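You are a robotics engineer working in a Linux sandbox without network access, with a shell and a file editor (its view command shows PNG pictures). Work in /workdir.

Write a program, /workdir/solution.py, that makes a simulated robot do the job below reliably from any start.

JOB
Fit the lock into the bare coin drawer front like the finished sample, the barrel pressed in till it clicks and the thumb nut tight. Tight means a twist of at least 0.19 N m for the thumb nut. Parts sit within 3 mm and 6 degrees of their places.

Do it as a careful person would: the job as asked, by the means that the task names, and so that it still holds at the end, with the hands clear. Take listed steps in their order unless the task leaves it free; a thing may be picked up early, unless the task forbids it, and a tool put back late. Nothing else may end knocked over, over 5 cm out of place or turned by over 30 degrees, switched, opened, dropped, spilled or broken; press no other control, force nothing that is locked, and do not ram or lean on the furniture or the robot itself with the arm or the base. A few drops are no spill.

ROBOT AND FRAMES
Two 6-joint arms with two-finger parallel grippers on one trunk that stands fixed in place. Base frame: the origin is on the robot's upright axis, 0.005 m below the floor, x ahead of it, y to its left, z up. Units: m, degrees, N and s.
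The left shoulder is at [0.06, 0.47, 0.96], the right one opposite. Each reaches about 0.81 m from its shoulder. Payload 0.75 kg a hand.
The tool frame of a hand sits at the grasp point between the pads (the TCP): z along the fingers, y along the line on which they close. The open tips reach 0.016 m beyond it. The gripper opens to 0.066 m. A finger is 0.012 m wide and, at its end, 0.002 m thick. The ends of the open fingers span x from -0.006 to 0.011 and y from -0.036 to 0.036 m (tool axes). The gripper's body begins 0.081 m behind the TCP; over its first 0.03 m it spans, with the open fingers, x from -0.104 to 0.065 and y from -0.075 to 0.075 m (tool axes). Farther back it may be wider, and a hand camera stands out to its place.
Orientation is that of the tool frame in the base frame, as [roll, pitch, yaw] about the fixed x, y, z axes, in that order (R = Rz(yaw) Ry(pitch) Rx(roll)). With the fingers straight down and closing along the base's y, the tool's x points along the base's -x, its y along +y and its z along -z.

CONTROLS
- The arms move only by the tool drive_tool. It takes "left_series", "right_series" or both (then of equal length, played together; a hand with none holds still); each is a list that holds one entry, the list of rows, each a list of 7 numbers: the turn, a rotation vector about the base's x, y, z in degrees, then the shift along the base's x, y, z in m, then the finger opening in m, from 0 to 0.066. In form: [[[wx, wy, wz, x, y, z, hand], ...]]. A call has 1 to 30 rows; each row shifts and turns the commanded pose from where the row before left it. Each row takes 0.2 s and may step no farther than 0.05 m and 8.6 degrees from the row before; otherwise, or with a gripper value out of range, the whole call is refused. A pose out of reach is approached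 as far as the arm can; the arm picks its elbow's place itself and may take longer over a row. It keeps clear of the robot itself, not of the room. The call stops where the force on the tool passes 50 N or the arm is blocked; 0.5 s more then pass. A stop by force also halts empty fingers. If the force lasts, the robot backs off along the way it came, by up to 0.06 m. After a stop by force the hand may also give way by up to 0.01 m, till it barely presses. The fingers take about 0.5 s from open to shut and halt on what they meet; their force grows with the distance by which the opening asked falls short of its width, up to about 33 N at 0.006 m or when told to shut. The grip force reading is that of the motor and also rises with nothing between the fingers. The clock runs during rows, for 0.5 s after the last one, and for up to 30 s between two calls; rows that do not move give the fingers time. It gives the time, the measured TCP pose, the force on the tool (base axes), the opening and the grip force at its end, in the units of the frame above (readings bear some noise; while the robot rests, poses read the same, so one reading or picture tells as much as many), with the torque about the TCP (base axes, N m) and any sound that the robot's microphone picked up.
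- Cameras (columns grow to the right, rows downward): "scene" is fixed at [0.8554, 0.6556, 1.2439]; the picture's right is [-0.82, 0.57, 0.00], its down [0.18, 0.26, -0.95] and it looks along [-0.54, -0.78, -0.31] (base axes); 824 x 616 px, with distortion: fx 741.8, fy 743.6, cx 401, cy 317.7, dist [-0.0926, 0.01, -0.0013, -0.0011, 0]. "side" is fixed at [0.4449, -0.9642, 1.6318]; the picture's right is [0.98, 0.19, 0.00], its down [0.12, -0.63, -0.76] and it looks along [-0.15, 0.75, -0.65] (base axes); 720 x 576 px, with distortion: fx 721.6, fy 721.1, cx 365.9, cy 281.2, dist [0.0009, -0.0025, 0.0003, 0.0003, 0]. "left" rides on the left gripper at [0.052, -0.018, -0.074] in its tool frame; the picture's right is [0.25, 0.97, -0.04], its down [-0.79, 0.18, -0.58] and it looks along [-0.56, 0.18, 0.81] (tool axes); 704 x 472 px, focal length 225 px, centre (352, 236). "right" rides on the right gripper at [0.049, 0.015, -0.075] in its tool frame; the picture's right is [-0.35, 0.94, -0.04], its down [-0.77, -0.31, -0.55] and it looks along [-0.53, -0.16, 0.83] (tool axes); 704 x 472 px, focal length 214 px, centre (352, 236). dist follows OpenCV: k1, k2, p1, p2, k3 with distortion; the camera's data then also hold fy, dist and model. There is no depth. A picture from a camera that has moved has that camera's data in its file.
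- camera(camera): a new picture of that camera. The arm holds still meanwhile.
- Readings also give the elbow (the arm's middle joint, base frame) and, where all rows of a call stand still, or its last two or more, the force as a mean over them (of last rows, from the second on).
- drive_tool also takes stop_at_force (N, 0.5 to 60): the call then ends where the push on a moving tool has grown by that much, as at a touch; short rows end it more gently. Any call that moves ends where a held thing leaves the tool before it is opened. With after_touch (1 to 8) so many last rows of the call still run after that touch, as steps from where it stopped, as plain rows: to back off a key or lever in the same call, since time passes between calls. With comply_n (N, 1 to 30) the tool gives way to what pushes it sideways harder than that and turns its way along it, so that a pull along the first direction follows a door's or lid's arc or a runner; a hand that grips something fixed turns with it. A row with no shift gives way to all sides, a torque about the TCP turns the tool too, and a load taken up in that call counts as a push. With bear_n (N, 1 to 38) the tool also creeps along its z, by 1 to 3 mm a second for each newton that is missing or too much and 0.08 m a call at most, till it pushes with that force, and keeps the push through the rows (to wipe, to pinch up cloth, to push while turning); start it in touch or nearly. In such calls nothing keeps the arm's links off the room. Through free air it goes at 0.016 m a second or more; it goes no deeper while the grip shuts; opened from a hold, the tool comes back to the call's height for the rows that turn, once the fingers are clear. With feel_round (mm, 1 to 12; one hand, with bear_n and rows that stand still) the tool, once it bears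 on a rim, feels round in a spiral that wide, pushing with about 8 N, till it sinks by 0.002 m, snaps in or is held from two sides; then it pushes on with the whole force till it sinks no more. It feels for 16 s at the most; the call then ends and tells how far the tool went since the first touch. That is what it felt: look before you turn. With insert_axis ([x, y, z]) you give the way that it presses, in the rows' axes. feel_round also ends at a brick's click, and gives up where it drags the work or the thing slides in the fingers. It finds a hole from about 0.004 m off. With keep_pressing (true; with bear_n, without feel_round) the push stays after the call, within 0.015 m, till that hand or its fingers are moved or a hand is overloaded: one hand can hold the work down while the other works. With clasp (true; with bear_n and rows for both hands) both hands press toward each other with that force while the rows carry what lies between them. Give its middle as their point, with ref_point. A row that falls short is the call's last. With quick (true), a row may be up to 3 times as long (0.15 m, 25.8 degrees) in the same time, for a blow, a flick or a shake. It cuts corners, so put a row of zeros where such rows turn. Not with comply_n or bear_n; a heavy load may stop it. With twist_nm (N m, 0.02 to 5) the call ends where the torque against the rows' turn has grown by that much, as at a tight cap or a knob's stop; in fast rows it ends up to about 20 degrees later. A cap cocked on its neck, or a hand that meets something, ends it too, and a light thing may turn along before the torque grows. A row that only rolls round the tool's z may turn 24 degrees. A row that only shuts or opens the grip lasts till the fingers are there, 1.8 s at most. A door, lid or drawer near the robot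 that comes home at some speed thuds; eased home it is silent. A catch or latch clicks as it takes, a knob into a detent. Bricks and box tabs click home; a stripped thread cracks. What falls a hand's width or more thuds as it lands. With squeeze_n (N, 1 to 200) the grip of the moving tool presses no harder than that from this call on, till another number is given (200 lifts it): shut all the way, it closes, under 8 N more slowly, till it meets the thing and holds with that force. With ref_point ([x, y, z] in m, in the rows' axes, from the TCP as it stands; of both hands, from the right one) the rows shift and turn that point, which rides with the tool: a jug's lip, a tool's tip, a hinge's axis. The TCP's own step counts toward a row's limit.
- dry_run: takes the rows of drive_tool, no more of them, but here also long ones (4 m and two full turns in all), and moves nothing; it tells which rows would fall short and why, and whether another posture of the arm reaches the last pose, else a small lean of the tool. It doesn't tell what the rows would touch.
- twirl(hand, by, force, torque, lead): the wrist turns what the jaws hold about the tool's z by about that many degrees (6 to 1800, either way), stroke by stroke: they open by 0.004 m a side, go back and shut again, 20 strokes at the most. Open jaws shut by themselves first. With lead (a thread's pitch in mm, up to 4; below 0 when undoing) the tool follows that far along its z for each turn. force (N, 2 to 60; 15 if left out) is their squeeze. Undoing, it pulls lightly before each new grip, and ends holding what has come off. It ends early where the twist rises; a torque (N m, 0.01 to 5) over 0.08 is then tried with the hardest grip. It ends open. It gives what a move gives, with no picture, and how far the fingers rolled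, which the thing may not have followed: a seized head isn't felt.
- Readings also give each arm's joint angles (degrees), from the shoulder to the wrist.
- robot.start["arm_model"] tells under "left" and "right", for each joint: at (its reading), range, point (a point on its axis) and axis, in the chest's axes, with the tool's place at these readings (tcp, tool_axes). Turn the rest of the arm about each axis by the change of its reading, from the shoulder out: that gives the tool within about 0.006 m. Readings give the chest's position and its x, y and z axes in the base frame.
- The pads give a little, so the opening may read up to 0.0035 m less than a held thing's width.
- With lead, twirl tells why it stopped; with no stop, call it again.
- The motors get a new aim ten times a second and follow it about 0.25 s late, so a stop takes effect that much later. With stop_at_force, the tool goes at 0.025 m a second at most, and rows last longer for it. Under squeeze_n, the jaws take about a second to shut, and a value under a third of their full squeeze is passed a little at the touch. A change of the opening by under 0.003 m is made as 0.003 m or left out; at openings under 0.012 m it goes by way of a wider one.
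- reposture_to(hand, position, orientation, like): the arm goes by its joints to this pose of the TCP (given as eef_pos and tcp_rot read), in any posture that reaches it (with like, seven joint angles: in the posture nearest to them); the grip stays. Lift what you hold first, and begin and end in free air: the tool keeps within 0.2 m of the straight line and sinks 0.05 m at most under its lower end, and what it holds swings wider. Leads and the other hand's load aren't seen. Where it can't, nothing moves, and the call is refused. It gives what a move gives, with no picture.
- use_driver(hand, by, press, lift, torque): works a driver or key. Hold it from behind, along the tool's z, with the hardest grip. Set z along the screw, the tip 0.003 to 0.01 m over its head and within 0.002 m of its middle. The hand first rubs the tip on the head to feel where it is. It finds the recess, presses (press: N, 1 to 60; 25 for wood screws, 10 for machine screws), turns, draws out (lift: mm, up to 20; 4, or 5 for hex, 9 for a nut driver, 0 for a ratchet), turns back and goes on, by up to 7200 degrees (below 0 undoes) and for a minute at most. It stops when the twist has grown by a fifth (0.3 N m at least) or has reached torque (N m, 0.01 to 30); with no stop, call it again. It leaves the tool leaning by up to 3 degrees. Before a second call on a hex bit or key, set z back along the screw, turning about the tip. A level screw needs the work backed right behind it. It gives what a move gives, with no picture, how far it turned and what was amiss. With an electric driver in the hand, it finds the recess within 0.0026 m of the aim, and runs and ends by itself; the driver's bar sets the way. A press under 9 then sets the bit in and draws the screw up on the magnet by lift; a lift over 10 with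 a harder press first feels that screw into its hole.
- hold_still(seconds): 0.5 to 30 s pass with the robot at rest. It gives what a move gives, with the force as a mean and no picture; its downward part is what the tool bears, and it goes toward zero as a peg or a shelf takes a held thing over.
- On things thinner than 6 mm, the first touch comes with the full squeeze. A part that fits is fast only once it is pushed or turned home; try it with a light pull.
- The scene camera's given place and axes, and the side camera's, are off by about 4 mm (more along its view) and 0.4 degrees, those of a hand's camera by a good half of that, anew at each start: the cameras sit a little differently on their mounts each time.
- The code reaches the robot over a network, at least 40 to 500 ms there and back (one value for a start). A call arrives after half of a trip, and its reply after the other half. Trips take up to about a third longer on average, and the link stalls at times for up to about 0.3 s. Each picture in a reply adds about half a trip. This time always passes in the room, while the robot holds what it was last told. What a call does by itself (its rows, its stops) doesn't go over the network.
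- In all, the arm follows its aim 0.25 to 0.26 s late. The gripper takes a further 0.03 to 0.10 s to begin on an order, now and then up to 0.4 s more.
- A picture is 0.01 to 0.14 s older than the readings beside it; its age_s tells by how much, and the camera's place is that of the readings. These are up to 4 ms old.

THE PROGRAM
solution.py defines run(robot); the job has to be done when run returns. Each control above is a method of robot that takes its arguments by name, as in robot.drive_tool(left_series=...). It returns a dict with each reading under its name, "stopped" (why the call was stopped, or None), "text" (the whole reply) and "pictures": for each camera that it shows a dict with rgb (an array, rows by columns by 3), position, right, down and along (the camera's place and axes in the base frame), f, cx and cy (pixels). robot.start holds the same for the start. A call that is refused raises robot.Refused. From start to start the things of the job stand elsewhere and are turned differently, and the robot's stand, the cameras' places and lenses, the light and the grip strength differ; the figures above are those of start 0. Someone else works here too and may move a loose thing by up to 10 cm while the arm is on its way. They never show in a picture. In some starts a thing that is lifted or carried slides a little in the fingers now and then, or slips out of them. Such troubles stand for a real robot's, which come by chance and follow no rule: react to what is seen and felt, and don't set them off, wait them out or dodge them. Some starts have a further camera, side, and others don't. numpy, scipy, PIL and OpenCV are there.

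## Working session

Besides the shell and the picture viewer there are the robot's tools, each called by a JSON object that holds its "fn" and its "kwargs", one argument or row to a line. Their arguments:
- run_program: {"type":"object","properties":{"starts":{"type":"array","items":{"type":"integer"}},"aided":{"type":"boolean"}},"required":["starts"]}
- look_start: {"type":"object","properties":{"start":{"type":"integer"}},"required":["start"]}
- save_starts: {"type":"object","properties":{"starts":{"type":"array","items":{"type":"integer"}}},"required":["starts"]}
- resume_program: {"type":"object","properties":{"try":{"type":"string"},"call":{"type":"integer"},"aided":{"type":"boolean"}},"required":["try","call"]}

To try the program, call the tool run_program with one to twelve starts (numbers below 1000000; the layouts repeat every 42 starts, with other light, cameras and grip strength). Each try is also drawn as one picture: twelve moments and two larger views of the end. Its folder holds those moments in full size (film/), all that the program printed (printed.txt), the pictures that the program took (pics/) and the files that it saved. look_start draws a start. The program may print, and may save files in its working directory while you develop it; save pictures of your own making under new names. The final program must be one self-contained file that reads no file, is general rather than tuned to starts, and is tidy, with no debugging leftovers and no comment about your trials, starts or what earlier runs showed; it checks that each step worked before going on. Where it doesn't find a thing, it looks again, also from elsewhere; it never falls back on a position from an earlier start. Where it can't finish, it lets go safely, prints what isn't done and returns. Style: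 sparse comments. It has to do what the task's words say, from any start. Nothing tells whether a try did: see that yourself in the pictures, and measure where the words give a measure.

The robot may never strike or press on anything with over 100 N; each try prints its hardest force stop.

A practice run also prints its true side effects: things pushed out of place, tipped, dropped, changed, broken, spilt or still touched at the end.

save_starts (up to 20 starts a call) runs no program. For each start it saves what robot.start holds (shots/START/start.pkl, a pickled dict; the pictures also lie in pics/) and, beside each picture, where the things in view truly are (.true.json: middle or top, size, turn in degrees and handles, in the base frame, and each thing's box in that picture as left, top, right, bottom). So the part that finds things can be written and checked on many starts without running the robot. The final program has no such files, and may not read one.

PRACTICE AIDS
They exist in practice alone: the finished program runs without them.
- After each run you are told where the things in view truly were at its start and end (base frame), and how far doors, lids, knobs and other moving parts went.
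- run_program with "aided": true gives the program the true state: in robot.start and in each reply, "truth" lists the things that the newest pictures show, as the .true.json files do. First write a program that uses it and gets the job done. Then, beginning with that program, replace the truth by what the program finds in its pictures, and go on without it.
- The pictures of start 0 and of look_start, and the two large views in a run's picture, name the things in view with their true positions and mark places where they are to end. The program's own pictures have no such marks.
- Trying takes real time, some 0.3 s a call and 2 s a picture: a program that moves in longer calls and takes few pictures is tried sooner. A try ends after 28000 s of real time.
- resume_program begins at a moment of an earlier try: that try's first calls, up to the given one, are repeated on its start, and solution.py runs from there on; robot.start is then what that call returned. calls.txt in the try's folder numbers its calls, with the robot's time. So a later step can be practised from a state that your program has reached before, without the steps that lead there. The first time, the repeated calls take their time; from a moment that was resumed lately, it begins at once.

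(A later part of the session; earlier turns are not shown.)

```bash
cd /workdir && cat src/a_geo.py src/b_vision.py
```

```text
"""Fit the lock into the coin drawer front: barrel, two bars, cam and thumb nut.

Outline models of the parts are matched to the pictures. A Kalman filter over these
matches holds the parts' poses together with the errors of the arms and cameras.
Lengths are in mm and angles in radians.
"""
from collections import namedtuple
from itertools import product

import cv2
import numpy as np
from scipy.ndimage import maximum_filter1d
from scipy.spatial import ConvexHull
from scipy.spatial.transform import Rotation

DEG = np.pi / 180
UP = np.array([0.0, 0.0, 1.0])
norm = np.linalg.norm

# The lock's design at nominal size; its true scale is measured.
PLATE_TOP = 12.0
HOLE_FLOOR = 4.5
LUG_TOP = 16.5
GUIDE_Y = 27.2
PIN_X = -31.1
PIN_TOP = 21.4
PIN_WIDTH = 5.8
BAR_TOP = 11.0
SHOULDER = 19.2
BOSS_TOP = 24.8
STUD_TOP = 40.0
CAM_TOP = 5.6
NUT_TOP = 14.0
THREAD_START = 35.5
THREAD_END = 29.7
PITCH = 1.0
BOARD_TOP = 12.0
TRAY_FLOOR = 4.8
TRAY_RIM = 14.0
RAIL_TOP = 12.5
RAILS = np.array([38.0, 56.0])
TIP = np.array([3.0, 0.0, 16.5])


# ---------------------------------------------------------------- geometry

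def rot(vector):
    return cv2.Rodrigues(np.asarray(vector, float))[0]


def rotvec(R):
    return Rotation.from_matrix(R).as_rotvec()


def pose(R=np.eye(3), p=(0, 0, 0)):
    T = np.eye(4)
    T[:3, :3], T[:3, 3] = R, p
    return T


def flat(x=0, y=0, z=0, yaw=0):
    return pose(rot(UP * yaw), (x, y, z))


def twist(v):
    return pose(rot(v[:3]), v[3:])


def inv(T):
    return np.linalg.inv(T)


def apply(T, points):
    return np.asarray(points) @ T[:3, :3].T + T[:3, 3]


def spread_over(poses, points):
    return points @ poses[:, :3, :3].transpose(0, 2, 1) + poses[:, None, :3, 3]


def heading(T):
    return np.arctan2(T[1, 0], T[0, 0])


def adjoint(T):
    A = np.zeros((6, 6))
    A[:3, :3] = A[3:, 3:] = T[:3, :3]
    A[3:, :3] = np.cross(T[:3, 3], T[:3, :3].T).T
    return A


def ramp(value, low, high):
    return np.clip((value - low) / (high - low), 0, 1)


def grid(centre, radius, step):
    line = np.arange(-(radius // step), radius // step + 1) * step
    return np.array([(centre[0] + x, centre[1] + y, 0) for x in line for y in line])


def cross2(a, b):
    return a[..., 0] * b[..., 1] - a[..., 1] * b[..., 0]


def rect(length, width, x=0, y=0):
    return np.array([[-1, -1], [1, -1], [1, 1], [-1, 1]]) * (length / 2, width / 2) + (x, y)


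def circle(diameter, x=0, y=0, n=12):
    a = np.arange(n) * 2 * np.pi / n
    return np.c_[np.cos(a), np.sin(a)] * diameter / 2 + (x, y)


def walls(outline):
    along = np.roll(outline, -1, 0) - outline
    out = np.c_[along[:, 1], -along[:, 0]] / norm(along, axis=1)[:, None]
    return np.c_[out, np.zeros(len(out)), -(out * outline).sum(1)]


class Shape:
    """Convex solids, with points sampled along the edges that show in pictures."""

    def __init__(self):
        self.samples = np.zeros((0, 7))  # point, half step along the edge, free margin needed
        self.solids = []
        self.cylinders = []

    def line(self, a, b, margin=0):
        a, b = np.array(a, float), np.array(b, float)
        length = norm(b - a)
        n = max(1, round(min(length / 2, 6 + length / 5)))
        rows = [[*(a + (b - a) * (i + 0.5) / n), *((b - a) / n / 2), margin] for i in range(n)]
        self.samples = np.r_[self.samples, rows]

    def ring(self, outline, z, margin=0):
        for a, b in zip(outline, np.roll(outline, -1, 0)):
            self.line((*a, z), (*b, z), margin)
        return self

    def prism(self, outline, low, high, holes=(), foot=True, margin=0):
        for z in (low, high) if foot else (high,):
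            for ring in (outline, *holes):
                self.ring(ring, z, margin)
        if len(outline) > 8:
            centre = outline.mean(0)
            self.cylinders.append((centre, norm(outline[:2].mean(0) - centre), low, high))
        else:
            for corner in outline:
                self.line((*corner, low), (*corner, high), margin)
        planes = np.r_[walls(outline), [[0, 0, 1, -high], [0, 0, -1, low]]]
        self.solids.append((planes, [walls(hole) for hole in holes]))
        return self

    def hull(self, points):
        self.solids.append((np.unique(ConvexHull(points).equations.round(5), axis=0), []))
        return self

    def taper(self, foot, top, low, high):
        return self.ring(top, high).hull([(*p, low) for p in foot] + [(*p, high) for p in top])

    def edges(self, eye):
        rows = [self.samples]
        for centre, radius, low, high in self.cylinders:
            d = eye[:2] - centre
            spread = np.arccos(min(radius / norm(d), 0.999))
            for a in np.arctan2(d[1], d[0]) + np.array([-spread, spread]):
                x, y = centre + radius * np.array([np.cos(a), np.sin(a)])
                step = (high - low) / 6
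                rows.append([[x, y, low + step * (i + 0.5), 0, 0, step / 2, 0] for i in range(6)])
        return np.concatenate(rows)

    def hides(self, points, eye, grow):
        hidden = np.zeros(len(points), bool)
        rays = eye - points
        for planes, holes in self.solids:
            rate = rays @ planes[:, :3].T + 1e-9
            t = (grow - points @ planes[:, :3].T - planes[:, 3]) / rate
            enter = np.where(rate < 0, t, 0).max(1, initial=0)
            leave = np.where(rate > 0, t, 1).min(1, initial=1)
            hit = enter < leave
            for hole in holes:
                ends = points + rays * np.stack([enter, leave])[..., None]
                hit &= (ends @ hole[:, :3].T + hole[:, 3] + grow > 0).any((0, 2))
            hidden |= hit
        return hidden

    def gaps(self, points):
        """For each solid, about how near the nearest of the points (last but one axis) comes."""
        return np.array([(points @ p[:, :3].T + p[:, 3]).max(-1).min(-1) for p, _ in self.solids])


class Tipped:
    """A shape rolled and pitched (degrees) about a point on its axis, which comes to the given height."""

    def __init__(self, shape, turn, pivot, height):
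        self.shape = shape
        self.pose = pose(Rotation.from_euler("xy", turn, degrees=True).as_matrix(), height * UP) @ flat(z=-pivot)
        self.back = inv(self.pose)

    def edges(self, eye):
        rows = self.shape.edges(apply(self.back, eye))
        return np.c_[apply(self.pose, rows[:, :3]), rows[:, 3:6] @ self.back[:3, :3], rows[:, 6]]

    def hides(self, points, eye, grow):
        return self.shape.hides(apply(self.back, points), apply(self.back, eye), grow)

    def gaps(self, points):
        return self.shape.gaps(apply(self.back, points))


def front_shape():
    shape = Shape().prism(rect(120, 87.8), HOLE_FLOOR, PLATE_TOP, [rect(22, 22)], foot=False)
    shape.ring(rect(21.3, 21.3), HOLE_FLOOR + 0.4)
    for side in (1, -1):
        for x in (-1.5, 53.9):
            for y in (GUIDE_Y - 8, GUIDE_Y + 8):
                shape.prism(rect(8.3, 2.4, side * x, side * y), PLATE_TOP, LUG_TOP, margin=6)
        shape.prism(rect(2.4, 18.5, -9.8 * side, GUIDE_Y * side), PLATE_TOP, LUG_TOP, margin=6)
    return shape


def barrel_shape():
    boss, stud = rect(11.1, 11.1), circle(5.8)
    shape = Shape().prism(rect(20.3, 20.3), 0.5, SHOULDER)
    shape.prism(boss, SHOULDER, 23.1).taper(boss, rect(9.2, 9.2), 23.1, BOSS_TOP)
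    return shape.prism(stud, BOSS_TOP, 38.8).taper(stud, circle(4.3), 38.8, STUD_TOP)


def bar_shape():
    outline = np.array([[-39, -5.8], [35.1, -5.8], [39, -1.9], [39, 1.9], [35.1, 5.8], [-39, 5.8]])
    pin = circle(PIN_WIDTH, PIN_X)
    shape = Shape().prism(outline, 0.5, BAR_TOP).prism(pin, BAR_TOP, 16.9)
    return shape.taper(pin, circle(3.7, PIN_X), 16.9, PIN_TOP)


def cam_shape():
    holes = [rect(12, 12), circle(8.15, GUIDE_Y), circle(8.15, -GUIDE_Y)]
    return Shape().prism(rect(74.3, 21.8), 0.4, CAM_TOP, holes)


def nut_shape(z=0):
    shape = Shape().prism(circle(25.7, n=36), z + 3.3, z + NUT_TOP, [circle(6.3)])
    return shape.prism(circle(12, n=18), z, z + 3.3, [circle(6.3)])


def sample_shape():
    shape = nut_shape(BOARD_TOP + THREAD_END)
    for diameter, top in ((190, 0), (150, PLATE_TOP + BAR_TOP), (78, THREAD_END)):
        shape.hull([(*p, z) for p in circle(diameter) for z in (0, BOARD_TOP + top)])
    return shape


def finger_shape(opening):
    shape = Shape()
    for side in (1, -1):
        def place(points):
            return (np.array(points) + (0, opening / 2, 0)) * (1, side, 1)
        tip = place([(x, y, 15) for y in (0.05, 2.73) for x in (7.48, -1.48)])
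        root = place([(x, y, -45) for y in (5.96, 28.94) for x in (19.88, -23.27)])
        for a, b in ((tip[0], tip[1]), (tip[1], tip[0]), (tip[1], root[1]),
                     (tip[2], 0.4 * tip[2] + 0.6 * root[2])):
            shape.line(a, b)
        shape.hull(np.r_[tip, root])
        knuckle = ((19.9, -45), (28, -52), (30, -58), (27, -63), (-18, -63), (-23.3, -45.1))
        shape.hull(place([(x, y, z) for x, z in knuckle for y in (6.5, 32)]))
    return shape


# ---------------------------------------------------------------- pictures

def camera_pose(picture):
    u, _, v = np.linalg.svd(np.array([picture[k] for k in ("right", "down", "along")]).T)
    return pose(u @ v, np.array(picture["position"]) * 1000)


def sample(image, pixels):
    pixels = pixels.astype(np.float32)
    return cv2.remap(image, pixels[..., 0], pixels[..., 1], cv2.INTER_LINEAR,
                     borderMode=cv2.BORDER_REPLICATE)


def edge_field(image):
    """Edge directions as doubled angles, with a strength that hardly depends on contrast."""
    gx, gy = cv2.Sobel(image, cv2.CV_32F, 1, 0) / 8, cv2.Sobel(image, cv2.CV_32F, 0, 1) / 8
    mean = np.full((1, 3), 1 / 3)
    xx, yy, xy = (cv2.transform(p, mean) for p in (gx * gx, gy * gy, gx * gy))
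    power = xx + yy
    return (xx - yy + 2j * xy) / (power + 9 + 0.3 * cv2.GaussianBlur(power, (0, 0), 3))


def patches(mask):
    """The convex hulls of the large patches in a mask."""
    mask = cv2.medianBlur(mask.astype(np.uint8), 5)
    found = cv2.findContours(mask, cv2.RETR_EXTERNAL, cv2.CHAIN_APPROX_SIMPLE)[0]
    return [cv2.fillConvexPoly(0 * mask, cv2.convexHull(c), 1) for c in found if cv2.contourArea(c) > 2000]


def direction_bins(vectors):
    return np.round(np.arctan2(vectors[:, 1], vectors[:, 0]) * 8 / np.pi).astype(int) % 8


class View:
    """One picture. Poses are those of a shape in the camera's frame, with its scale."""

    def __init__(self, picture, camera):
        self.camera = camera
        self.focal = np.array([picture["f"], picture.get("fy", picture["f"])], np.float32)
        self.centre = np.array([picture["cx"], picture["cy"]], np.float32) - 0.5
        rgb = np.asarray(picture["rgb"], np.uint8)
        if "dist" in picture:
            K = np.r_[np.c_[np.diag(self.focal), self.centre], [UP]]
            rgb = cv2.undistort(rgb, K, np.array(picture["dist"], float))
        self.image = cv2.GaussianBlur(rgb.astype(np.float32), (0, 0), 0.6)
        self.size = np.array(rgb.shape[1::-1])
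        self.maps = {}
        logs = np.log(self.image[::8, ::8].reshape(-1, 3) + 15)
        r, g, b = np.median(logs[logs.min(1) >= np.percentile(logs.min(1), 85)], axis=0)
        self.cast = np.clip(r - g - 0.02, -0.08, 0.08), np.clip(g - b - 0.09, -0.08, 0.08), g

    def project(self, points):
        return points[..., :2] / np.maximum(points[..., 2:], 1) * self.focal + self.centre

    def shows(self, points, others=()):
        pixels = self.project(points)
        clear = (points[:, 2] > 10) & ((pixels > 3) & (pixels < self.size - 4)).all(1)
        for shape, T, grow in others:
            back = inv(T)
            clear[clear] = ~shape.hides(apply(back, points[clear]), back[:3, 3], grow)
        return clear

    def visible(self, shape, T, others=()):
        edges = shape.edges(inv(T)[:3, 3])
        edges = edges[self.shows(apply(T, edges[:, :3]), [(shape, T, -0.25), *others])]
        points = apply(T, edges[:, :3])
        along = self.project(apply(T, edges[:, :3] + edges[:, 3:6])) - self.project(points)
        return edges, points, along

    def outline(self, shape, T, others=()):
        """The usable edge samples, their normals in the picture and the free room beside them."""
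        edges, points, along = self.visible(shape, T, others)
        pixels = self.project(points)
        length = norm(along, axis=1) + 1e-9
        normals = np.c_[-along[:, 1], along[:, 0]] / length[:, None]
        between = pixels[None] - pixels[:, None]
        slant = cross2(normals[:, None], along[None]) + 1e-12
        gap = cross2(between, along[None]) / slant
        meets = abs(cross2(between, normals[:, None]) / slant) < 1.1
        room = np.stack([np.where(meets & (s * gap > 0.4), s * gap, 99).min(1, initial=99)
                         for s in (-1, 1)], axis=1)
        needed = np.maximum(3.5, edges[:, 6] * self.focal[0] / points[:, 2])
        keep = (room.max(1) > needed) & (length > 0.4)
        return edges[keep], normals[keep], room[keep]

    def match(self, pixels, normals, room, reach):
        """Offset and quality of the best edge along each normal, with quiet picture beside it."""
        steps = np.arange(-reach - 7, reach + 7.01, 0.5)
        lines = pixels[:, None] + normals[:, None] * steps[:, None]
        along = np.c_[normals[:, 1], -normals[:, 0]][:, None]
        strips = sum(sample(self.image, lines + k * along) for k in (-1.5, -0.5, 0.5, 1.5)) / 4
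        slope = norm(strips[:, 2:] - strips[:, :-2], axis=2) / 1.73
        steps = steps[14:-14]

        def at(k):
            return slope[:, 13 + k:13 + k + len(steps)]
        before, here, after = at(-1), at(0), at(1)
        busy = np.max([at(sign * k) * (room[:, [side]] > k / 2 + 1.5)
                       for side, sign in enumerate((-1, 1)) for k in range(3, 13)], axis=0)
        near = maximum_filter1d(slope, 11, axis=1)[:, 13:-13]
        quality = here ** 2 / (0.75 * here ** 2 + 1.5 * busy ** 2 + 0.25 * near ** 2 + 16)
        quality *= (here >= before) & (here > after)
        best = np.arange(len(pixels)), (quality * np.exp(-(steps / reach) ** 2)).argmax(1)
        bend = np.minimum(before - 2 * here + after, -1e-6)
        return steps[best[1]] + np.clip(0.25 * (before - after) / bend, -1, 1)[best], quality[best]

    def refine(self, shape, T, spread, others, x):
        """Fit the twist x of prior covariance spread; gives score, x and its information."""
        prior = inv(spread)
        for step, reach in enumerate((4, 3, 2, 2)):
            if step % 2 == 0:
                edges, normals, room = self.outline(shape, T @ twist(x), others)
            if len(edges) < 10:
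                return 0.0, x, np.zeros((6, 6))

            def pixels(v):
                return self.project(apply(T @ twist(v), edges[:, :3]))
            now = pixels(x)
            offset, quality = self.match(now, normals, room, reach)
            J = np.array([((pixels(x + d) - now) * normals).sum(1) for d in np.eye(6) * 1e-4]).T * 1e4
            for _ in range(4):
                weight = quality / (1 + (offset / (0.3 * reach)) ** 2) * 250 / (len(edges) + 80)
                information = J.T @ (J * weight[:, None])
                change = np.linalg.solve(information + prior, J.T @ (weight * offset) - prior @ x)
                x, offset = x + change, offset - J @ change
        score = (quality * (abs(offset) < 1)).sum() / (len(edges) + 5) - 0.002 * x @ prior @ x
        return score, x, information

    def support(self, points, bins, blur):
        """Mean strength of edges that run the right way near the points, less those across them."""
        if not self.maps:
            field = edge_field(self.image)
            turned = ((field * complex(np.exp(-0.25j * np.pi * b))).real for b in range(8))
            self.maps[0] = [(127 * np.maximum(m, 0) ** 2).astype(np.uint8) for m in turned]
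        if blur not in self.maps:
            maps = np.array([cv2.GaussianBlur(cv2.dilate(m, np.ones((blur, blur))), (0, 0), blur / 2)
                             for m in self.maps[0]], np.int8)
            maps[:, [0, -1]] = maps[:, :, [0, -1]] = 0
            self.maps[blur] = maps - np.roll(maps, 4, 0) // 2
        u, v = (np.clip(points[..., i] / points[..., 2] * self.focal[i] + (self.centre[i] + 0.5),
                        0, int(self.size[i]) - 1).astype(int) for i in (0, 1))
        return self.maps[blur][bins, v, u].mean(-1) / 127

    def colour(self, name, points):
        """How well the picture has the named colour at the points, from 0 to 1."""
        rgb = sample(self.image, self.project(points.reshape(len(points), -1, 3)))
        r, g, b = np.moveaxis(np.log(rgb + 15), -1, 0).reshape(3, *points.shape[:-1])
        red, yellow, light = r - g - self.cast[0], g - b - self.cast[1], g - self.cast[2]
        if name == "red":
            return ramp(red, 0.35, 0.55) * ramp(red - yellow, -0.1, 0.1)
        if name == "brass":
            return ramp(yellow, 0.3, 0.5) * ramp(red - yellow, -0.1, -0.3) * ramp(red, -0.4, -0.2)
        if name == "green":
            return ramp(red, 0, -0.2) * ramp(yellow, -0.05, 0.05)
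        grey = ramp(np.hypot(red, yellow), 0.33, 0.18)
        return grey * ramp(light, -0.15, -0.4) if name == "dark" else grey

    def stands_out(self, rows):
        """How clearly the middle of each row of points differs from both its ends, from 0 to 1."""
        logs = np.log(sample(self.image, self.project(rows)) + 40)
        return ramp(norm(logs[:, 1:-1, None] - logs[:, None, [0, -1]], axis=-1).min(-1).max(-1), 0.1, 0.3)

    def scan(self, part, T, shifts):
        """Coarse scores of a part at pose T moved by each of the shifts."""
        edges, points, along = self.visible(part.shape, T)
        plain = np.flatnonzero(edges[:, 6] == 0)
        if len(plain) < 15:
            return np.zeros(len(shifts))
        some = plain[::len(plain) // 80 + 1]
        seen = (points[some] + shifts[:, None]).astype(np.float32)
        fits = self.colour(part.colour, apply(T, part.skin) + shifts[:, None]).mean(1)
        return self.support(seen, (direction_bins(along[some]) + 4) % 8, 5) * (0.3 + 0.7 * fits)

    def guesses(self, shape, T, spread, others, rng):
        """Starting twists for refine, from a coarse-to-fine particle search."""
        edges, normals, _ = self.outline(shape, T, others)
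        if len(edges) < 10:
            return []
        some = rng.permutation(len(edges))[:160]
        points = edges[some, :3].astype(np.float32)
        bins = direction_bins(normals[some])
        root = np.linalg.cholesky(spread)
        now = self.project(apply(T, points))
        J = np.array([(self.project(apply(T @ twist(d), points)) - now).ravel()
                      for d in root.T * 1e-3]) * 1e3
        motion = J @ J.T / len(points)
        scatter = np.sqrt(np.trace(motion))
        count = int(np.clip(120 * scatter, 300, 1500))
        swarm = rng.normal(size=(2 * count, 6)) * 1.2
        for blur, step, keep in ((7, 6, 100), (7, 4, 80), (5, 3, 60), (5, 2, 50),
                                 (3, 1.5, 40), (3, 1, 30), (1, 0.7, 20), (1, 0.5, 20)):
            if step > max(scatter, 1):
                continue
            x = swarm @ root.T
            R = (T[:3, :3] @ Rotation.from_rotvec(x[:, :3]).as_matrix()).astype(np.float32)
            seen = points @ R.transpose(0, 2, 1) + apply(T, x[:, None, 3:]).astype(np.float32)
            score = self.support(seen, bins, blur) - 0.002 * (swarm ** 2).sum(1)
            best = swarm[np.argsort(-score)[:keep]]
            jitter = np.linalg.cholesky(inv(3 * motion / step ** 2 + 2 * np.eye(6)))
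            swarm = np.r_[best, rng.choice(best, count) + rng.normal(size=(count, 6)) @ jitter.T]
        rival = norm((best - best[0]) @ J, axis=1).argmax()
        return [root @ best[0], root @ best[rival], np.zeros(6)]
```

```bash
cd /workdir && cat src/c_scene.py
```

```text
# ---------------------------------------------------------------- estimation

Fit = namedtuple("Fit", "score twist information jacobian spread", defaults=[None] * 4)
# A part that is not upright is taken at its handle, if any, and put down after a righting turn.
Posture = namedtuple("Posture", "shape size symmetry righting handle", defaults=[None, None])
LEAN = 37 * DEG  # at a handle the hand leans by this much, first one way and then the other
SEEN = 0.32


def sigmas(tilt, turn, across, height):
    return np.diag([tilt * DEG, tilt * DEG, turn * DEG, across, across, height])


class Frame:
    """A pose relative to a parent frame, with six entries in the filter's state."""

    def __init__(self, name, shape=None):
        self.name, self.shape = name, shape
        self.parent, self.local, self.slot = None, np.eye(4), None

    def world(self):
        return self.parent.world() @ self.local if self.parent else self.local

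    def twists(self):
        return adjoint(self.world())

    def correct(self, change):
        self.local = self.local @ twist(change)


class Part(Frame):
    """A part with its origin under the middle of its body and its length along x.

    The first of its postures is the upright one.
    """

    def __init__(self, name, colour, *postures):
        super().__init__(name)
        self.colour, self.postures = colour, postures
        self.seen_in_hand = self.strayed = self.propped = False
        self.failures = self.misses = 0
        self.doubts = []  # places where it only seemed to lie
        self.assume(postures[0])

    def assume(self, posture):
        self.posture, self.tipped = posture, posture is not self.postures[0]
        self.shape, self.size, self.symmetry = posture.shape, np.array(posture.size), posture.symmetry
        self.skin = (grid((0, 0), 1, 1) + UP) * self.size * (0.36, 0.3, 0.9)
        self.turns = [flat(yaw=2 * np.pi * i / self.symmetry) for i in range(self.symmetry)]

    def level(self):
        half = self.size[2] / 2 * UP
        return flat(*apply(self.world(), half) - half, heading(self.world()))

    def footprint(self):
        return grid((0, 0), 0.5, 0.25) * self.size + 5 * UP


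def make_barrel():
    shape, size = barrel_shape(), (20.2, 20.2, SHOULDER)
    return Part("barrel", "brass", Posture(shape, size, 4),
                Posture(Tipped(shape, (0, 90), 9.8, 10.2), size, 1, (0, -2 * LEAN, 0), flat(z=1)))


def make_bar():
    shape, size = bar_shape(), (78, 12, BAR_TOP)
    sides = [Posture(Tipped(shape, (-90 * side, 0), 5.7, 5.9), size, 1, (2 * LEAN * side, 0, 0),
                     flat(PIN_X, 13 * side, -1.5, side * np.pi / 2)) for side in (1, -1)]
    return Part("bar", "grey", Posture(shape, size, 1), *sides,
                Posture(Tipped(shape, (180, 8.6), 5.7, 11.1), (78, 12, 16), 1, (LEAN, 0, 0)))


def make_nut():
    shape, righting = nut_shape(), (0, -2 * LEAN, 0)
    return Part("nut", "red", Posture(shape, (26, 26, NUT_TOP), 16),
                Posture(Tipped(shape, (0, 90), 8.6, 12.9), (11, 26, 22), 1, righting, flat(z=3)),
                Posture(Tipped(shape, (0, 180), NUT_TOP, 0), (26, 26, 11), 16, righting, flat(z=-1)))


class Scene:
    """Kalman filter over all frames and the lock's scale (state entry 0)."""

    def __init__(self):
        self.scale = 1.0
        self.frames = []
        self.cov = np.array([[0.04 ** 2]])
        self.rng = np.random.default_rng(0)

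    def put(self, frame, parent, local, sigma):
        if frame.slot is None:
            frame.slot = slice(len(self.cov), len(self.cov) + 6)
            self.cov = np.pad(self.cov, (0, 6))
            self.frames.append(frame)
        frame.parent, frame.local = parent, local
        self.cov[frame.slot] = self.cov[:, frame.slot] = 0
        self.loosen(frame, sigma)
        return frame

    def loosen(self, frame, sigma):
        self.cov[frame.slot, frame.slot] += sigma @ sigma.T

    def transform(self, frame, A):
        """Replace the frame's errors by A times the whole state's."""
        self.cov[frame.slot] = A @ self.cov
        self.cov[:, frame.slot] = self.cov @ A.T

    def tie(self, view, frame):
        """Note that the frame's place on its plane was read off this view and shares its errors."""
        T, J, _ = self.predict(view, frame)
        ray = inv(T)[:3, 3]
        J[:, frame.slot.start + 2:frame.slot.start + 5] = 0
        A = np.eye(len(self.cov))[frame.slot]
        A[2] -= J[2]
        A[3:5] -= (J[3:5] - np.outer(ray[:2] / ray[2], J[5])) * self.scale
        self.transform(frame, A)

    def turn_round(self, frame):
        half = flat(yaw=np.pi)
        frame.local = frame.local @ half
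        self.transform(frame, adjoint(half) @ np.eye(len(self.cov))[frame.slot])

    def fade(self, frame, kept, sigma):
        """Let a passing error decay toward zero."""
        frame.local = twist(kept * np.r_[rotvec(frame.local[:3, :3]), frame.local[:3, 3]])
        self.cov[frame.slot] *= kept
        self.cov[:, frame.slot] *= kept
        self.loosen(frame, sigma * np.sqrt(1 - kept ** 2))

    def jacobian(self, frame):
        J = np.zeros((6, len(self.cov)))
        while frame:
            J[:, frame.slot] = frame.twists()
            frame = frame.parent
        return J

    def sized(self, frame):
        k = self.scale if isinstance(frame, Part) else 1
        return frame.world() @ np.diag([k, k, k, 1])

    def occluders(self, view, but=None):
        back = inv(view.camera.world())
        return [(f.shape, back @ self.sized(f), 0.5 if isinstance(f, Part) else 1.0)
                for f in self.frames if f.shape and f.parent and f is not but]

    def predict(self, view, frame):
        """The frame's pose in the view, its derivative by the state and its covariance."""
        T = inv(view.camera.world()) @ self.sized(frame)
        J = adjoint(inv(frame.world())) @ (self.jacobian(frame) - self.jacobian(view.camera))
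        if isinstance(frame, Part):
            J[3:] /= self.scale
            J[3:, 0] = inv(T)[:3, 3]
        return T, J, J @ self.cov @ J.T + sigmas(0.2, 0.15, 0.15, 0.25) ** 2

    def match(self, view, frame, jump=np.zeros((6, 6))):
        T, J, spread = self.predict(view, frame)
        spread = spread + jump @ jump.T
        others = self.occluders(view, frame)
        args = frame.shape, T, spread, others
        fits = [view.refine(*args, x) for x in view.guesses(*args, self.rng)]
        if not fits:
            return Fit(0.0)
        score, x, information = max(fits, key=lambda fit: fit[0])
        if isinstance(frame, Part):
            skin = apply(T @ twist(x), frame.skin)
            shown = view.shows(skin, others)
            if shown.any():
                score *= ramp(view.colour(frame.colour, skin[shown]).mean(), -0.2, 0.35)
        return Fit(score, x, information, J, spread)

    def pin_shows(self, view, bar, fit):
        """From 0 to 1, whether a matched bar has its pin where it should be."""
        if fit.twist is None:
            return 0.0
        T = self.predict(view, bar)[0] @ twist(fit.twist) @ (bar.shape.pose if bar.tipped else np.eye(4))
        rows = apply(T, [[(PIN_X + x, 0, z) for x in (-5.5, -2.3, -1.2, 0, 1.2, 2.3, 5.5)]
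                         for z in np.linspace(BAR_TOP + 1, PIN_TOP - 2, 6)])
        body = Shape().prism(rect(*bar.size[:2]), 0, BAR_TOP)
        shown = view.shows(rows[:, 3], [(body, T, 0), *self.occluders(view, bar)])
        return np.where(shown, view.stands_out(rows), 0.4).mean()

    def likeness(self, view, part, jump=np.zeros((6, 6))):
        fit = self.match(view, part, jump)
        return fit.score + (0.3 * (self.pin_shows(view, part, fit) - 0.4) if part.name == "bar" else 0)

    def observe(self, view, frame, jump=None, fresh=True):
        """Match the frame's shape and update the filter. With jump it may have moved by that much.

        A view that is not fresh repeats an earlier one and counts only if it shows such a move.
        """
        fit = self.match(view, frame)
        if jump is not None:
            moved = self.match(view, frame, jump)
            if moved.score > max(fit.score + 0.06, SEEN):
                self.loosen(frame, np.repeat([[1], [self.scale]], 3, 0) * jump)
                fit, fresh = moved, True
        if fit.score < SEEN or not fresh:
            return fit.score >= SEEN
        gain = self.cov @ fit.jacobian.T @ inv(fit.spread)
        self.cov -= gain @ (fit.spread - inv(inv(fit.spread) + fit.information)) @ gain.T
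        self.cov = (self.cov + self.cov.T) / 2
        change = gain @ fit.twist
        self.scale *= np.exp(change[0])
        for other in self.frames:
            other.correct(change[other.slot])
        return True
```

```bash
cd /workdir && cat src/d_arm.py src/dev.py
```

```text
# ---------------------------------------------------------------- arms

class Arm(Frame):
    """One arm. As a frame it is the tool pose from the joint readings plus their estimated offsets."""

    JOINTS = [0, 1, 3, 4, 5, 6]
    REACH = 592.0  # shoulder to wrist, a little short of stretched out
    TOUCH = 7.0  # N, more than friction explains
    STIFFNESS = np.array([43, 265, 227, 10, 37, 10]) * 1e3  # N mm per radian
    SLACK = sigmas(0.35, 0.3, 0.7, 0.7)

    def __init__(self, robot, side, scene):
        super().__init__(side)
        self.robot, self.scene = robot, scene
        start, model = robot.start, robot.start["arm_model"][side]
        self.zero = np.radians(model["at"])[self.JOINTS]
        self.points = (np.array(model["point"])[self.JOINTS] + start["chest position"]) * 1000
        axes = np.array(model["axis"])[self.JOINTS]
        self.axes = axes / norm(axes, axis=1)[:, None]
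        self.shoulder = self.points[1]
        self.home = self.aim = self.tool_reading(start)
        self.wrist = apply(inv(self.home), self.points[4])
        self.joints, self.offsets = self.zero, np.zeros(6)
        self.opening, self.sounds, self.parked = 66.0, [], False
        scene.put(self, None, self.home, np.diag([0.7, 0.8, 1.2, 2, 2.5, 2.5]) * DEG)
        self.tool = scene.put(Frame(side + " fingers"), self, np.eye(4), self.SLACK)
        mount = inv(self.home) @ camera_pose(start["pictures"][side])
        self.camera = scene.put(Frame(side), self.tool, mount, sigmas(0.25, 0.25, 2, 3))
        self.update(start)

    def forward(self, joints):
        """The tool pose and the twist of each joint about the base's origin."""
        T, twists = np.eye(4), np.zeros((2, 6, 3))
        for i, (axis, point, angle) in enumerate(zip(self.axes, self.points, joints - self.zero)):
            twists[:, i] = T[:3, :3] @ axis, apply(T, point)
            R = rot(axis * angle)
            T = T @ pose(R, point - R @ point)
        return T @ self.home, np.c_[twists[0], np.cross(twists[1], twists[0])].T

    def inverse(self, goal, joints=None):
        if joints is None:
            out, home = ((apply(T, self.wrist) - self.shoulder)[:2] for T in (goal, self.home))
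            swing = np.arctan2(cross2(home, out), home @ out) * self.axes[0, 2]
            joints = np.array([self.zero[0] + swing, 0.5, 1.1, 0, 1.5, self.roll(goal)])
        weight = np.array([200, 200, 200, 1, 1, 1])
        for _ in range(50):
            T, twists = self.forward(joints)
            rest = inv(T) @ goal
            error = np.r_[rotvec(rest[:3, :3]), rest[:3, 3]] * weight
            if norm(error) < 0.02:
                break
            J = adjoint(inv(T)) @ twists * weight[:, None]
            step = np.linalg.solve(J.T @ J + 4 * np.eye(6), J.T @ error)
            joints = joints + step * min(1, 0.3 / abs(step).max())
        return joints

    def wrist_vector(self, poses):
        return poses[..., :3, :3] @ self.wrist + poses[..., :3, 3] - self.shoulder

    def roll(self, poses):
        """The last joint's angle, roughly: zero with the camera toward the shoulder."""
        back = -self.wrist_vector(poses) * (1, 1, 0)
        x, y = ((back * poses[..., :3, i]).sum(-1) for i in (0, 1))
        return np.arctan2(-y, x) * np.sign(self.axes[5] @ self.home[:3, 2])

    def within_reach(self, T):
        out = self.wrist_vector(T)
        excess = norm(out[:2]) - np.sqrt(max((self.REACH + 6) ** 2 - out[2] ** 2, 1))
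        return flat(*(-max(excess, 0) * out[:2] / norm(out[:2]))) @ T

    def twists(self):
        return self.joint_twists

    def correct(self, change):
        self.offsets = self.offsets + change
        self.local, self.joint_twists = self.forward(self.joints + self.offsets)

    def tool_reading(self, reply):
        R = Rotation.from_euler("xyz", reply[self.name + "_tcp_rot"], degrees=True).as_matrix()
        return pose(R, np.array(reply[self.name + "_eef_pos"]) * 1000)

    def update(self, reply):
        self.reading = self.tool_reading(reply)
        self.width = reply[self.name + "_width"] * 1000
        # Joint friction shows mostly as a force along the arm, so take the part across it.
        out = self.wrist_vector(self.reading)[:2]
        self.load = np.r_[-0.2 * out / norm(out), 1] @ reply[self.name + "_contact_force"]
        self.torque = -self.reading[:3, 2] @ reply[self.name + "_moment"]
        self.sounds += [line for line in reply["text"].splitlines() if line.startswith("heard")]
        joints = self.inverse(self.reading, np.radians(reply[self.name + "_joint angles"])[self.JOINTS])
        self.scene.fade(self.tool, 0.95 * np.exp(-3 * norm(joints - self.joints)), self.SLACK)
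        self.scene.loosen(self, np.eye(6) * 0.1 * DEG * np.sqrt(norm(joints - self.joints)))
        self.joints = joints
        self.correct(0)
        self.tool.shape = finger_shape(self.width)

    def drive(self, aims, opening=None, **options):
        """Play a list of commanded poses, one row each or more where the step is long."""
        if opening is not None:
            self.opening = float(np.clip(opening, 0, 66))
        rows = []
        for aim in aims:
            turn = rotvec(aim[:3, :3] @ self.aim[:3, :3].T) / DEG
            shift = (aim[:3, 3] - self.aim[:3, 3]) / 1000
            n = int(max(norm(turn) / 8.4, norm(shift) / 0.048)) + 1
            rows += [np.r_[turn / n, shift / n, self.opening / 1000].tolist()] * n
            self.aim = aim
        for i in range(0, len(rows), 30):
            reply = self.robot.drive_tool(**{self.name + "_series": [rows[i:i + 30]]}, **options)
            self.update(reply)
            if reply["stopped"] or "at its end" in reply["text"]:
                self.aim = self.reading
                return reply["stopped"] or "a joint is at its end"
            if "out of reach" in reply["text"] and norm(self.aim - self.reading) > 25:
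                self.aim = self.reading
        return None

    def grip(self, opening):
        self.drive([self.aim] * 2, opening)

    def as_read(self, goal):
        """What the arm reads when its tool is truly at goal."""
        joints = self.inverse(self.within_reach(goal @ inv(self.tool.local)))
        return self.forward(joints - self.offsets)[0]

    def recall(self, low, high, share=0.0):
        """The command cannot be read back: in free air, pull its record toward the measured pose."""
        lag = self.aim[:3, 3] - self.reading[:3, 3]
        lean = rotvec(self.reading[:3, :3] @ self.aim[:3, :3].T)
        lag = np.r_[lag[:2] * (1 - share), np.clip(lag[2], low, high)]
        self.aim = pose(rot(share * lean) @ self.aim[:3, :3], self.reading[:3, 3] + lag)

    def move(self, goal, opening=None, step=35):
        """A straight move through free air that ends up to about a centimetre too high."""
        self.parked = False
        target = self.as_read(goal)
        for _ in range(3):
            begin = self.aim[:3, 3]
            way = target[:3, 3] - self.reading[:3, 3]
            end = self.within_reach(flat(z=6 if way[2] < -norm(way[:2]) else 13) @ target)
            first, last = self.inverse(self.aim, self.joints), self.inverse(end)
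            last[5] = np.clip(last[5], -170 * DEG, 170 * DEG)
            turn = max(abs(last - first).max(), norm(rotvec(end[:3, :3] @ self.aim[:3, :3].T)))
            n = int(max(norm(way) / step, turn / (7 * DEG))) + 1
            path = [pose(self.forward(first + (last - first) * s)[0][:3, :3],
                         begin + (end[:3, 3] - begin) * s)
                    for s in np.cumsum([0.5] + [1] * (n - 1) + [0.35, 0.15]) / n]
            if self.drive([self.within_reach(T) for T in path], opening):
                return False
            if abs(self.load) > self.TOUCH + 2:
                break
            self.recall(-6, 15, 0.5)
            if self.reading[2, 3] > target[2, 3] - 6:
                break
        return True

    def rise(self, height, opening=None):
        return self.move(flat(z=height) @ self.tool.world(), opening, step=14)

    def nudge(self, shift, turn=np.zeros(3), about=None):
        """A small shift, and turn about a point. The command never strays far sideways."""
        lever = np.zeros(3) if about is None else self.tool.world()[:3, 3] - about
        step = shift + rot(turn) @ lever - lever
        lag = (self.aim - self.reading)[:2, 3]
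        step[:2] -= lag * max(1 - 7 / (norm(lag) + 1e-9), 0)
        lean = rotvec(self.aim[:3, :3] @ self.reading[:3, :3].T)
        turn = turn - lean * max(1 - 1.5 * DEG / (norm(lean) + 1e-9), 0)
        n = int(norm(step) / 5) + 1
        return self.drive([pose(rot(turn * s) @ self.aim[:3, :3], self.aim[:3, 3] + step * s)
                           for s in np.arange(1, n + 1) / n])

    def give(self, joints, point):
        """How far the joints yield for each newton that presses down at the point."""
        return self.forward(joints)[1].T @ np.r_[np.cross(UP, point), -UP] / self.STIFFNESS

    def press(self, more):
        """Add to the downward push without adding a sideways one."""
        joints = self.inverse(self.aim, self.joints)
        step = more * self.give(self.joints, apply(self.reading, TIP))
        n = int(abs(more) / 3) + 1
        return self.drive([self.forward(joints + step * (i + 1) / n)[0] for i in range(n)])

    def bear(self, force):
        for _ in range(5):
            if abs(force - self.load) < 3 or self.press(np.clip(force - self.load, -9, 9)):
                break

    def relax(self, lift=1):
        first, last = self.inverse(self.aim, self.joints), self.inverse(flat(z=lift) @ self.reading, self.joints)
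        n = int(abs(self.load) / 8) + 1
        self.drive([self.forward(first + (last - first) * min((i + 1) / n, 1))[0] for i in range(n + 1)])

    def guide(self, frame, point, goal, height, tolerance, steps=12, overshoot=99):
        """Steer a point of the tool or its load over the goal and down to a height above it.

        Ends early at a touch. Gives the point's offset from the goal.
        """
        for step in range(steps + 1):
            here = apply(frame.world(), point)
            offset = here - apply(goal, point)
            turn = rotvec(goal[:3, :3] @ frame.world()[:3, :3].T)
            miss, drop = norm(offset[:2]), offset[2] - height
            aligned = miss < tolerance and norm(turn) < 2 * DEG * tolerance
            if step == steps or (step and self.load > self.TOUCH) or (aligned and -overshoot < drop < 1):
                return offset
            if drop > 11:
                drop -= 8
            elif drop <= -overshoot:
                drop = -4
            else:
                drop = np.clip(drop, 1.5, 3) if drop >= 1 and miss < 2.5 * tolerance - 0.5 else 0
            if self.nudge(np.r_[-offset[:2] * (0.7 if miss < 4 else 0.9), -drop], 0.8 * turn, here):
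                return apply(frame.world(), point) - apply(goal, point)
            if apply(frame.world(), point)[2] < here[2] - 2 and 0 < self.load < 4.5:
                self.recall(-4, 4)

    def tip(self):
        return apply(self.tool.world(), TIP)

    def effort(self, poses):
        """How awkward it is to work at these tool poses; 1000 or more is impossible."""
        reach = norm(self.wrist_vector(poses) + 20 * UP, axis=-1)
        tilt = np.arccos(np.clip(-poses[..., 2, 2], -1, 1))
        roll = abs(self.roll(poses))
        return ((tilt / (18 * DEG)) ** 2 + 3 * ramp(reach, 565, self.REACH) ** 2
                + 0.1 * roll + 3 * ramp(roll, 145 * DEG, 162 * DEG) ** 2
                + 1000 * ((reach > self.REACH) | (roll > 162 * DEG) | (tilt > 44 * DEG)))


class Wrench:
    """Turns a gripped nut clockwise about the vertical, pressing on it and steering it over a point."""

    def __init__(self, arm, nut, over):
        self.arm, self.over, self.start = arm, over, arm.tool.world()
        self.middle = apply(inv(self.start), nut) * (1, 0, 1)
        self.angle, self.push, self.shift, self.stopped = 0.0, 8.0, np.zeros(3), None
        arm.bear(self.push)
        self.lag = arm.inverse(arm.aim, arm.joints) - self.joints(0)

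    def joints(self, angle):
        axis = apply(self.start, self.middle)
        T = self.arm.as_read(flat(*axis + self.shift, -angle) @ flat(*-axis) @ self.start)
        joints = self.arm.inverse(T)
        return joints + self.push * self.arm.give(joints, apply(T, self.middle))

    def miss(self):
        return (self.over - apply(self.arm.tool.world(), self.middle)) * (1, 1, 0)

    def turn(self, step, force):
        arm = self.arm
        self.push += np.clip(0.5 * (force - arm.load), -6, 6)
        self.shift = np.clip(self.shift + 0.6 * self.miss(), -7, 7)
        angles = self.angle + np.linspace(0, step, int(abs(step) / (8.1 * DEG)) + 2)[1:]
        self.angle = angles[-1]
        self.stopped = self.stopped or arm.drive([arm.forward(self.joints(a) + self.lag)[0] for a in angles])

    def centre(self):
        for _ in range(6):
            if norm(self.miss()) > 0.7:
                self.turn(0, 10)


# ================================================================ DEV ONLY
import pickle, os, time, sys, traceback
np.set_printoptions(precision=1, suppress=True, linewidth=220, floatmode="fixed")
cv2.setNumThreads(1)
DEV = dict(n=0, job=None, log=None, truth={}, calls=0, max=2500, wall=4500, t0=time.time())
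def log(*a):
    if DEV["log"] is None: DEV["log"] = open("log.txt", "w", buffering=1)
    print("#%d" % DEV["n"], *a, file=DEV["log"])
class Spy:
    def __init__(s, robot): s.r = robot; s.start = robot.start; s.Refused = robot.Refused
    def __getstate__(s): return {}
    def __getattr__(s, name):
        if name.startswith("__") or name == "r": raise AttributeError(name)
        def call(**kw):
            DEV["calls"] += 1
            if DEV["calls"] > DEV["max"] or time.time() - DEV["t0"] > DEV["wall"]: raise SystemExit("watchdog")
            if name == "camera" or DEV.get("dirty"): save("after")
            DEV["dirty"] = name == "camera"
            r = getattr(s.r, name)(**kw); DEV["n"] += 1; DEV["last"] = r
            if r.get("truth"): DEV["truth"] = r["truth"]
            if name == "camera":
                c = dict(r["pictures"][kw["camera"]]); c["rgb"] = cv2.imencode(".png", c["rgb"], [cv2.IMWRITE_PNG_COMPRESSION, 0])[1]; pickle.dump((kw["camera"], c), open("ck/%03d.pic" % DEV["n"], "wb"))
            elif name != "dry_run":
                h = kw.get("hand") or ("left" if "left_series" in kw else "right")
                extra = [l for l in r["text"].split("\n") if not l.startswith(("left_", "right_", "clock", "chest", "left joints", "right joints", "stops so far"))]
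                with open("dump.pkl", "ab") as f: pickle.dump((DEV["n"], h, [a for a in DEV["job"].arms if a.name == h][0].aim, kw, {k: v for k, v in r.items() if k.startswith(h) or k in ("stopped", "clock")}, extra), f)
                fs = [f.name for f in traceback.extract_stack()[-5:-1] if f.name not in ("drive", "g")][-2:]
                log("   ", "/".join(fs), "t%.0f" % r["clock"], np.array(r[h + "_eef_pos"]) * 1000, "lag", [a for a in DEV["job"].arms if a.name == h][0].aim[:3, 3] - np.array(r[h + "_eef_pos"]) * 1000, "F", np.array(r[h + "_contact_force"]), "M", r[h + "_moment"][2], "w%.1f" % (r[h + "_width"] * 1000), "g%.0f" % r[h + "_gripper_force"], *(["!!", r["stopped"], extra] if extra or r["stopped"] else []))
            return r
        return call
def save(tag):
    if DEV["job"] is not None:
        os.makedirs("ck", exist_ok=True)
        import gzip, io
        class P(pickle.Pickler):
            def persistent_id(s, o):
                if isinstance(o, type) and o.__name__ in GLOBALS and GLOBALS[o.__name__] is o and o.__name__ not in ("Rotation",): return o.__name__
                if isinstance(o, View): return "None"
        with gzip.open("ck/%03d.pkl" % DEV["n"], "wb", 1) as f: P(f).dump(DEV["job"])
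def restore(path):
    import gzip
    class U(pickle.Unpickler):
        def persistent_load(s, n): return GLOBALS.get(n)
    return U(gzip.open(path)).load()
def resumed(robot, run, n):
    job = restore("/workdir/runs/%s/ck/%03d.pkl" % (run, n)); spy = Spy(robot); job.robot = spy
    for a in job.arms: a.robot = spy
    DEV.update(job=job, n=n); return job
_observe, _match = Scene.observe, Scene.match
def _mat(self, *a):
    f = _match(self, *a); DEV.setdefault("scores", []).append(f.score); return f
def _obs(self, view, frame, *more, **kw):
    DEV["scores"] = []; a = inv(view.camera.world()) @ frame.world(); s = _observe(self, view, frame, *more, **kw)
    d = inv(a) @ inv(view.camera.world()) @ frame.world()
    log("      see", view.camera.name, frame.name, "/".join("%.2f" % x for x in DEV["scores"]), *(["d", rotvec(d[:3, :3]) / DEG, d[:3, 3], "k%.3f" % self.scale] if s else ["--"]))
    return s
Scene.observe, Scene.match = _obs, _mat
def rel(job, p):
    T = inv(job.front.world()) @ p.world(); return np.r_[T[:3, 3]/job.scene.scale, rotvec((flat(yaw=-heading(T))@T)[:3, :3])[:2]/DEG, heading(T)/DEG]
def true_of(p):
    ts = [t for t in DEV["truth"] if t["name"] == dict(front="bare coin drawer front", barrel="lock barrel", bar="locking bar", cam="lock cam", nut="thumb nut").get(p.name)]
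    if not ts: return "none"
    t = min(ts, key=lambda t: norm(np.array(t["centre"]) * 1000 - p.world()[:3, 3]))
    return "%.0f,%.0f,%.0f y%.0f t%.0f" % (t["centre"][0] * 1000, t["centre"][1] * 1000, t["foot_top_z"][0] * 1000, t["yaw"], t["tilt"])
_pin = Scene.pin_shows
def _p(self, *a):
    r = _pin(self, *a)
    if traceback.extract_stack()[-2].name == "in_place" or traceback.extract_stack()[-3].name == "check_direction": log("   pin", traceback.extract_stack()[-3].name, "%.2f edge %.2f" % (r, a[2].score))
    return r
Scene.pin_shows = _p
def _wrap(name):
    f = getattr(Job, name, None)
    def g(self, *a, **k):
        t = time.process_time(); ps = [x for x in a if isinstance(x, Part)]; names = [x.name for x in a if isinstance(x, Frame)]
        if name != "look": log(">>", name, *names)
        r = f(self, *a, **k); p = ps[0] if ps else None
        if name == "look":
            for p in ps:
                if p is not self.front and p.parent and self.front.parent and norm(rel(self, p)[:2]) < 70: log("rel", p.name, rel(self, p))
            if DEV["truth"] and self.barrel in self.fitted and self.front in ps: log("TRUE", *["%s %s %.0f" % (t["name"][-6:], np.array(t["centre"]) * 1000, t["yaw"]) for t in DEV["truth"] if t["name"] in ("thumb nut", "bare coin drawer front")], *["%s %.0f/%.0f" % (t["name"][5:], t["yaw"], t["tilt"]) for t in DEV["truth"] if t["name"] in ("lock cam", "lock barrel")])
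        else: log("<<", name, *names, r if isinstance(r, (bool, str, np.bool_)) else "", *([p.world()[:3, 3], "%.0f" % (heading(p.world())/DEG)] if p and p.parent else []), *(["rel", rel(self, p)] if p and p.parent is self.front else []), *(["TIPPED%d" % [q is p.posture for q in p.postures].index(True)] if p and p.tipped else []), *(["PROP%.0f" % (np.arccos(min(p.world()[2, 2], 1)) / DEG)] if p and p.propped else []), *(["TRUE", true_of(p)] if name == "search" and DEV["truth"] else []), *(["turns %.2f" % self.turns, self.tight] if name == "stroke" else [rel(self, self.nut), "turns %.2f" % self.turns] if name == "upright" else [self.front.world()[:2, 3], "%.0f" % self.stretch(self.front.world()[:3, 3])] if name == "draw_near" else []), "cpu %.1f" % (time.process_time()-t))
        return r
    if f: setattr(Job, name, g)
for _n in "survey find search inspect lay_flat check_whole pick set_down insert look plan stroke draw_near check_fitted upright withdraw".split(): _wrap(_n)
_Job = Job.__init__
def _init(self, robot):
    _Job(self, robot if isinstance(robot, Spy) else Spy(robot)); DEV["job"] = self
Job.__init__ = _init
GLOBALS = globals()
```

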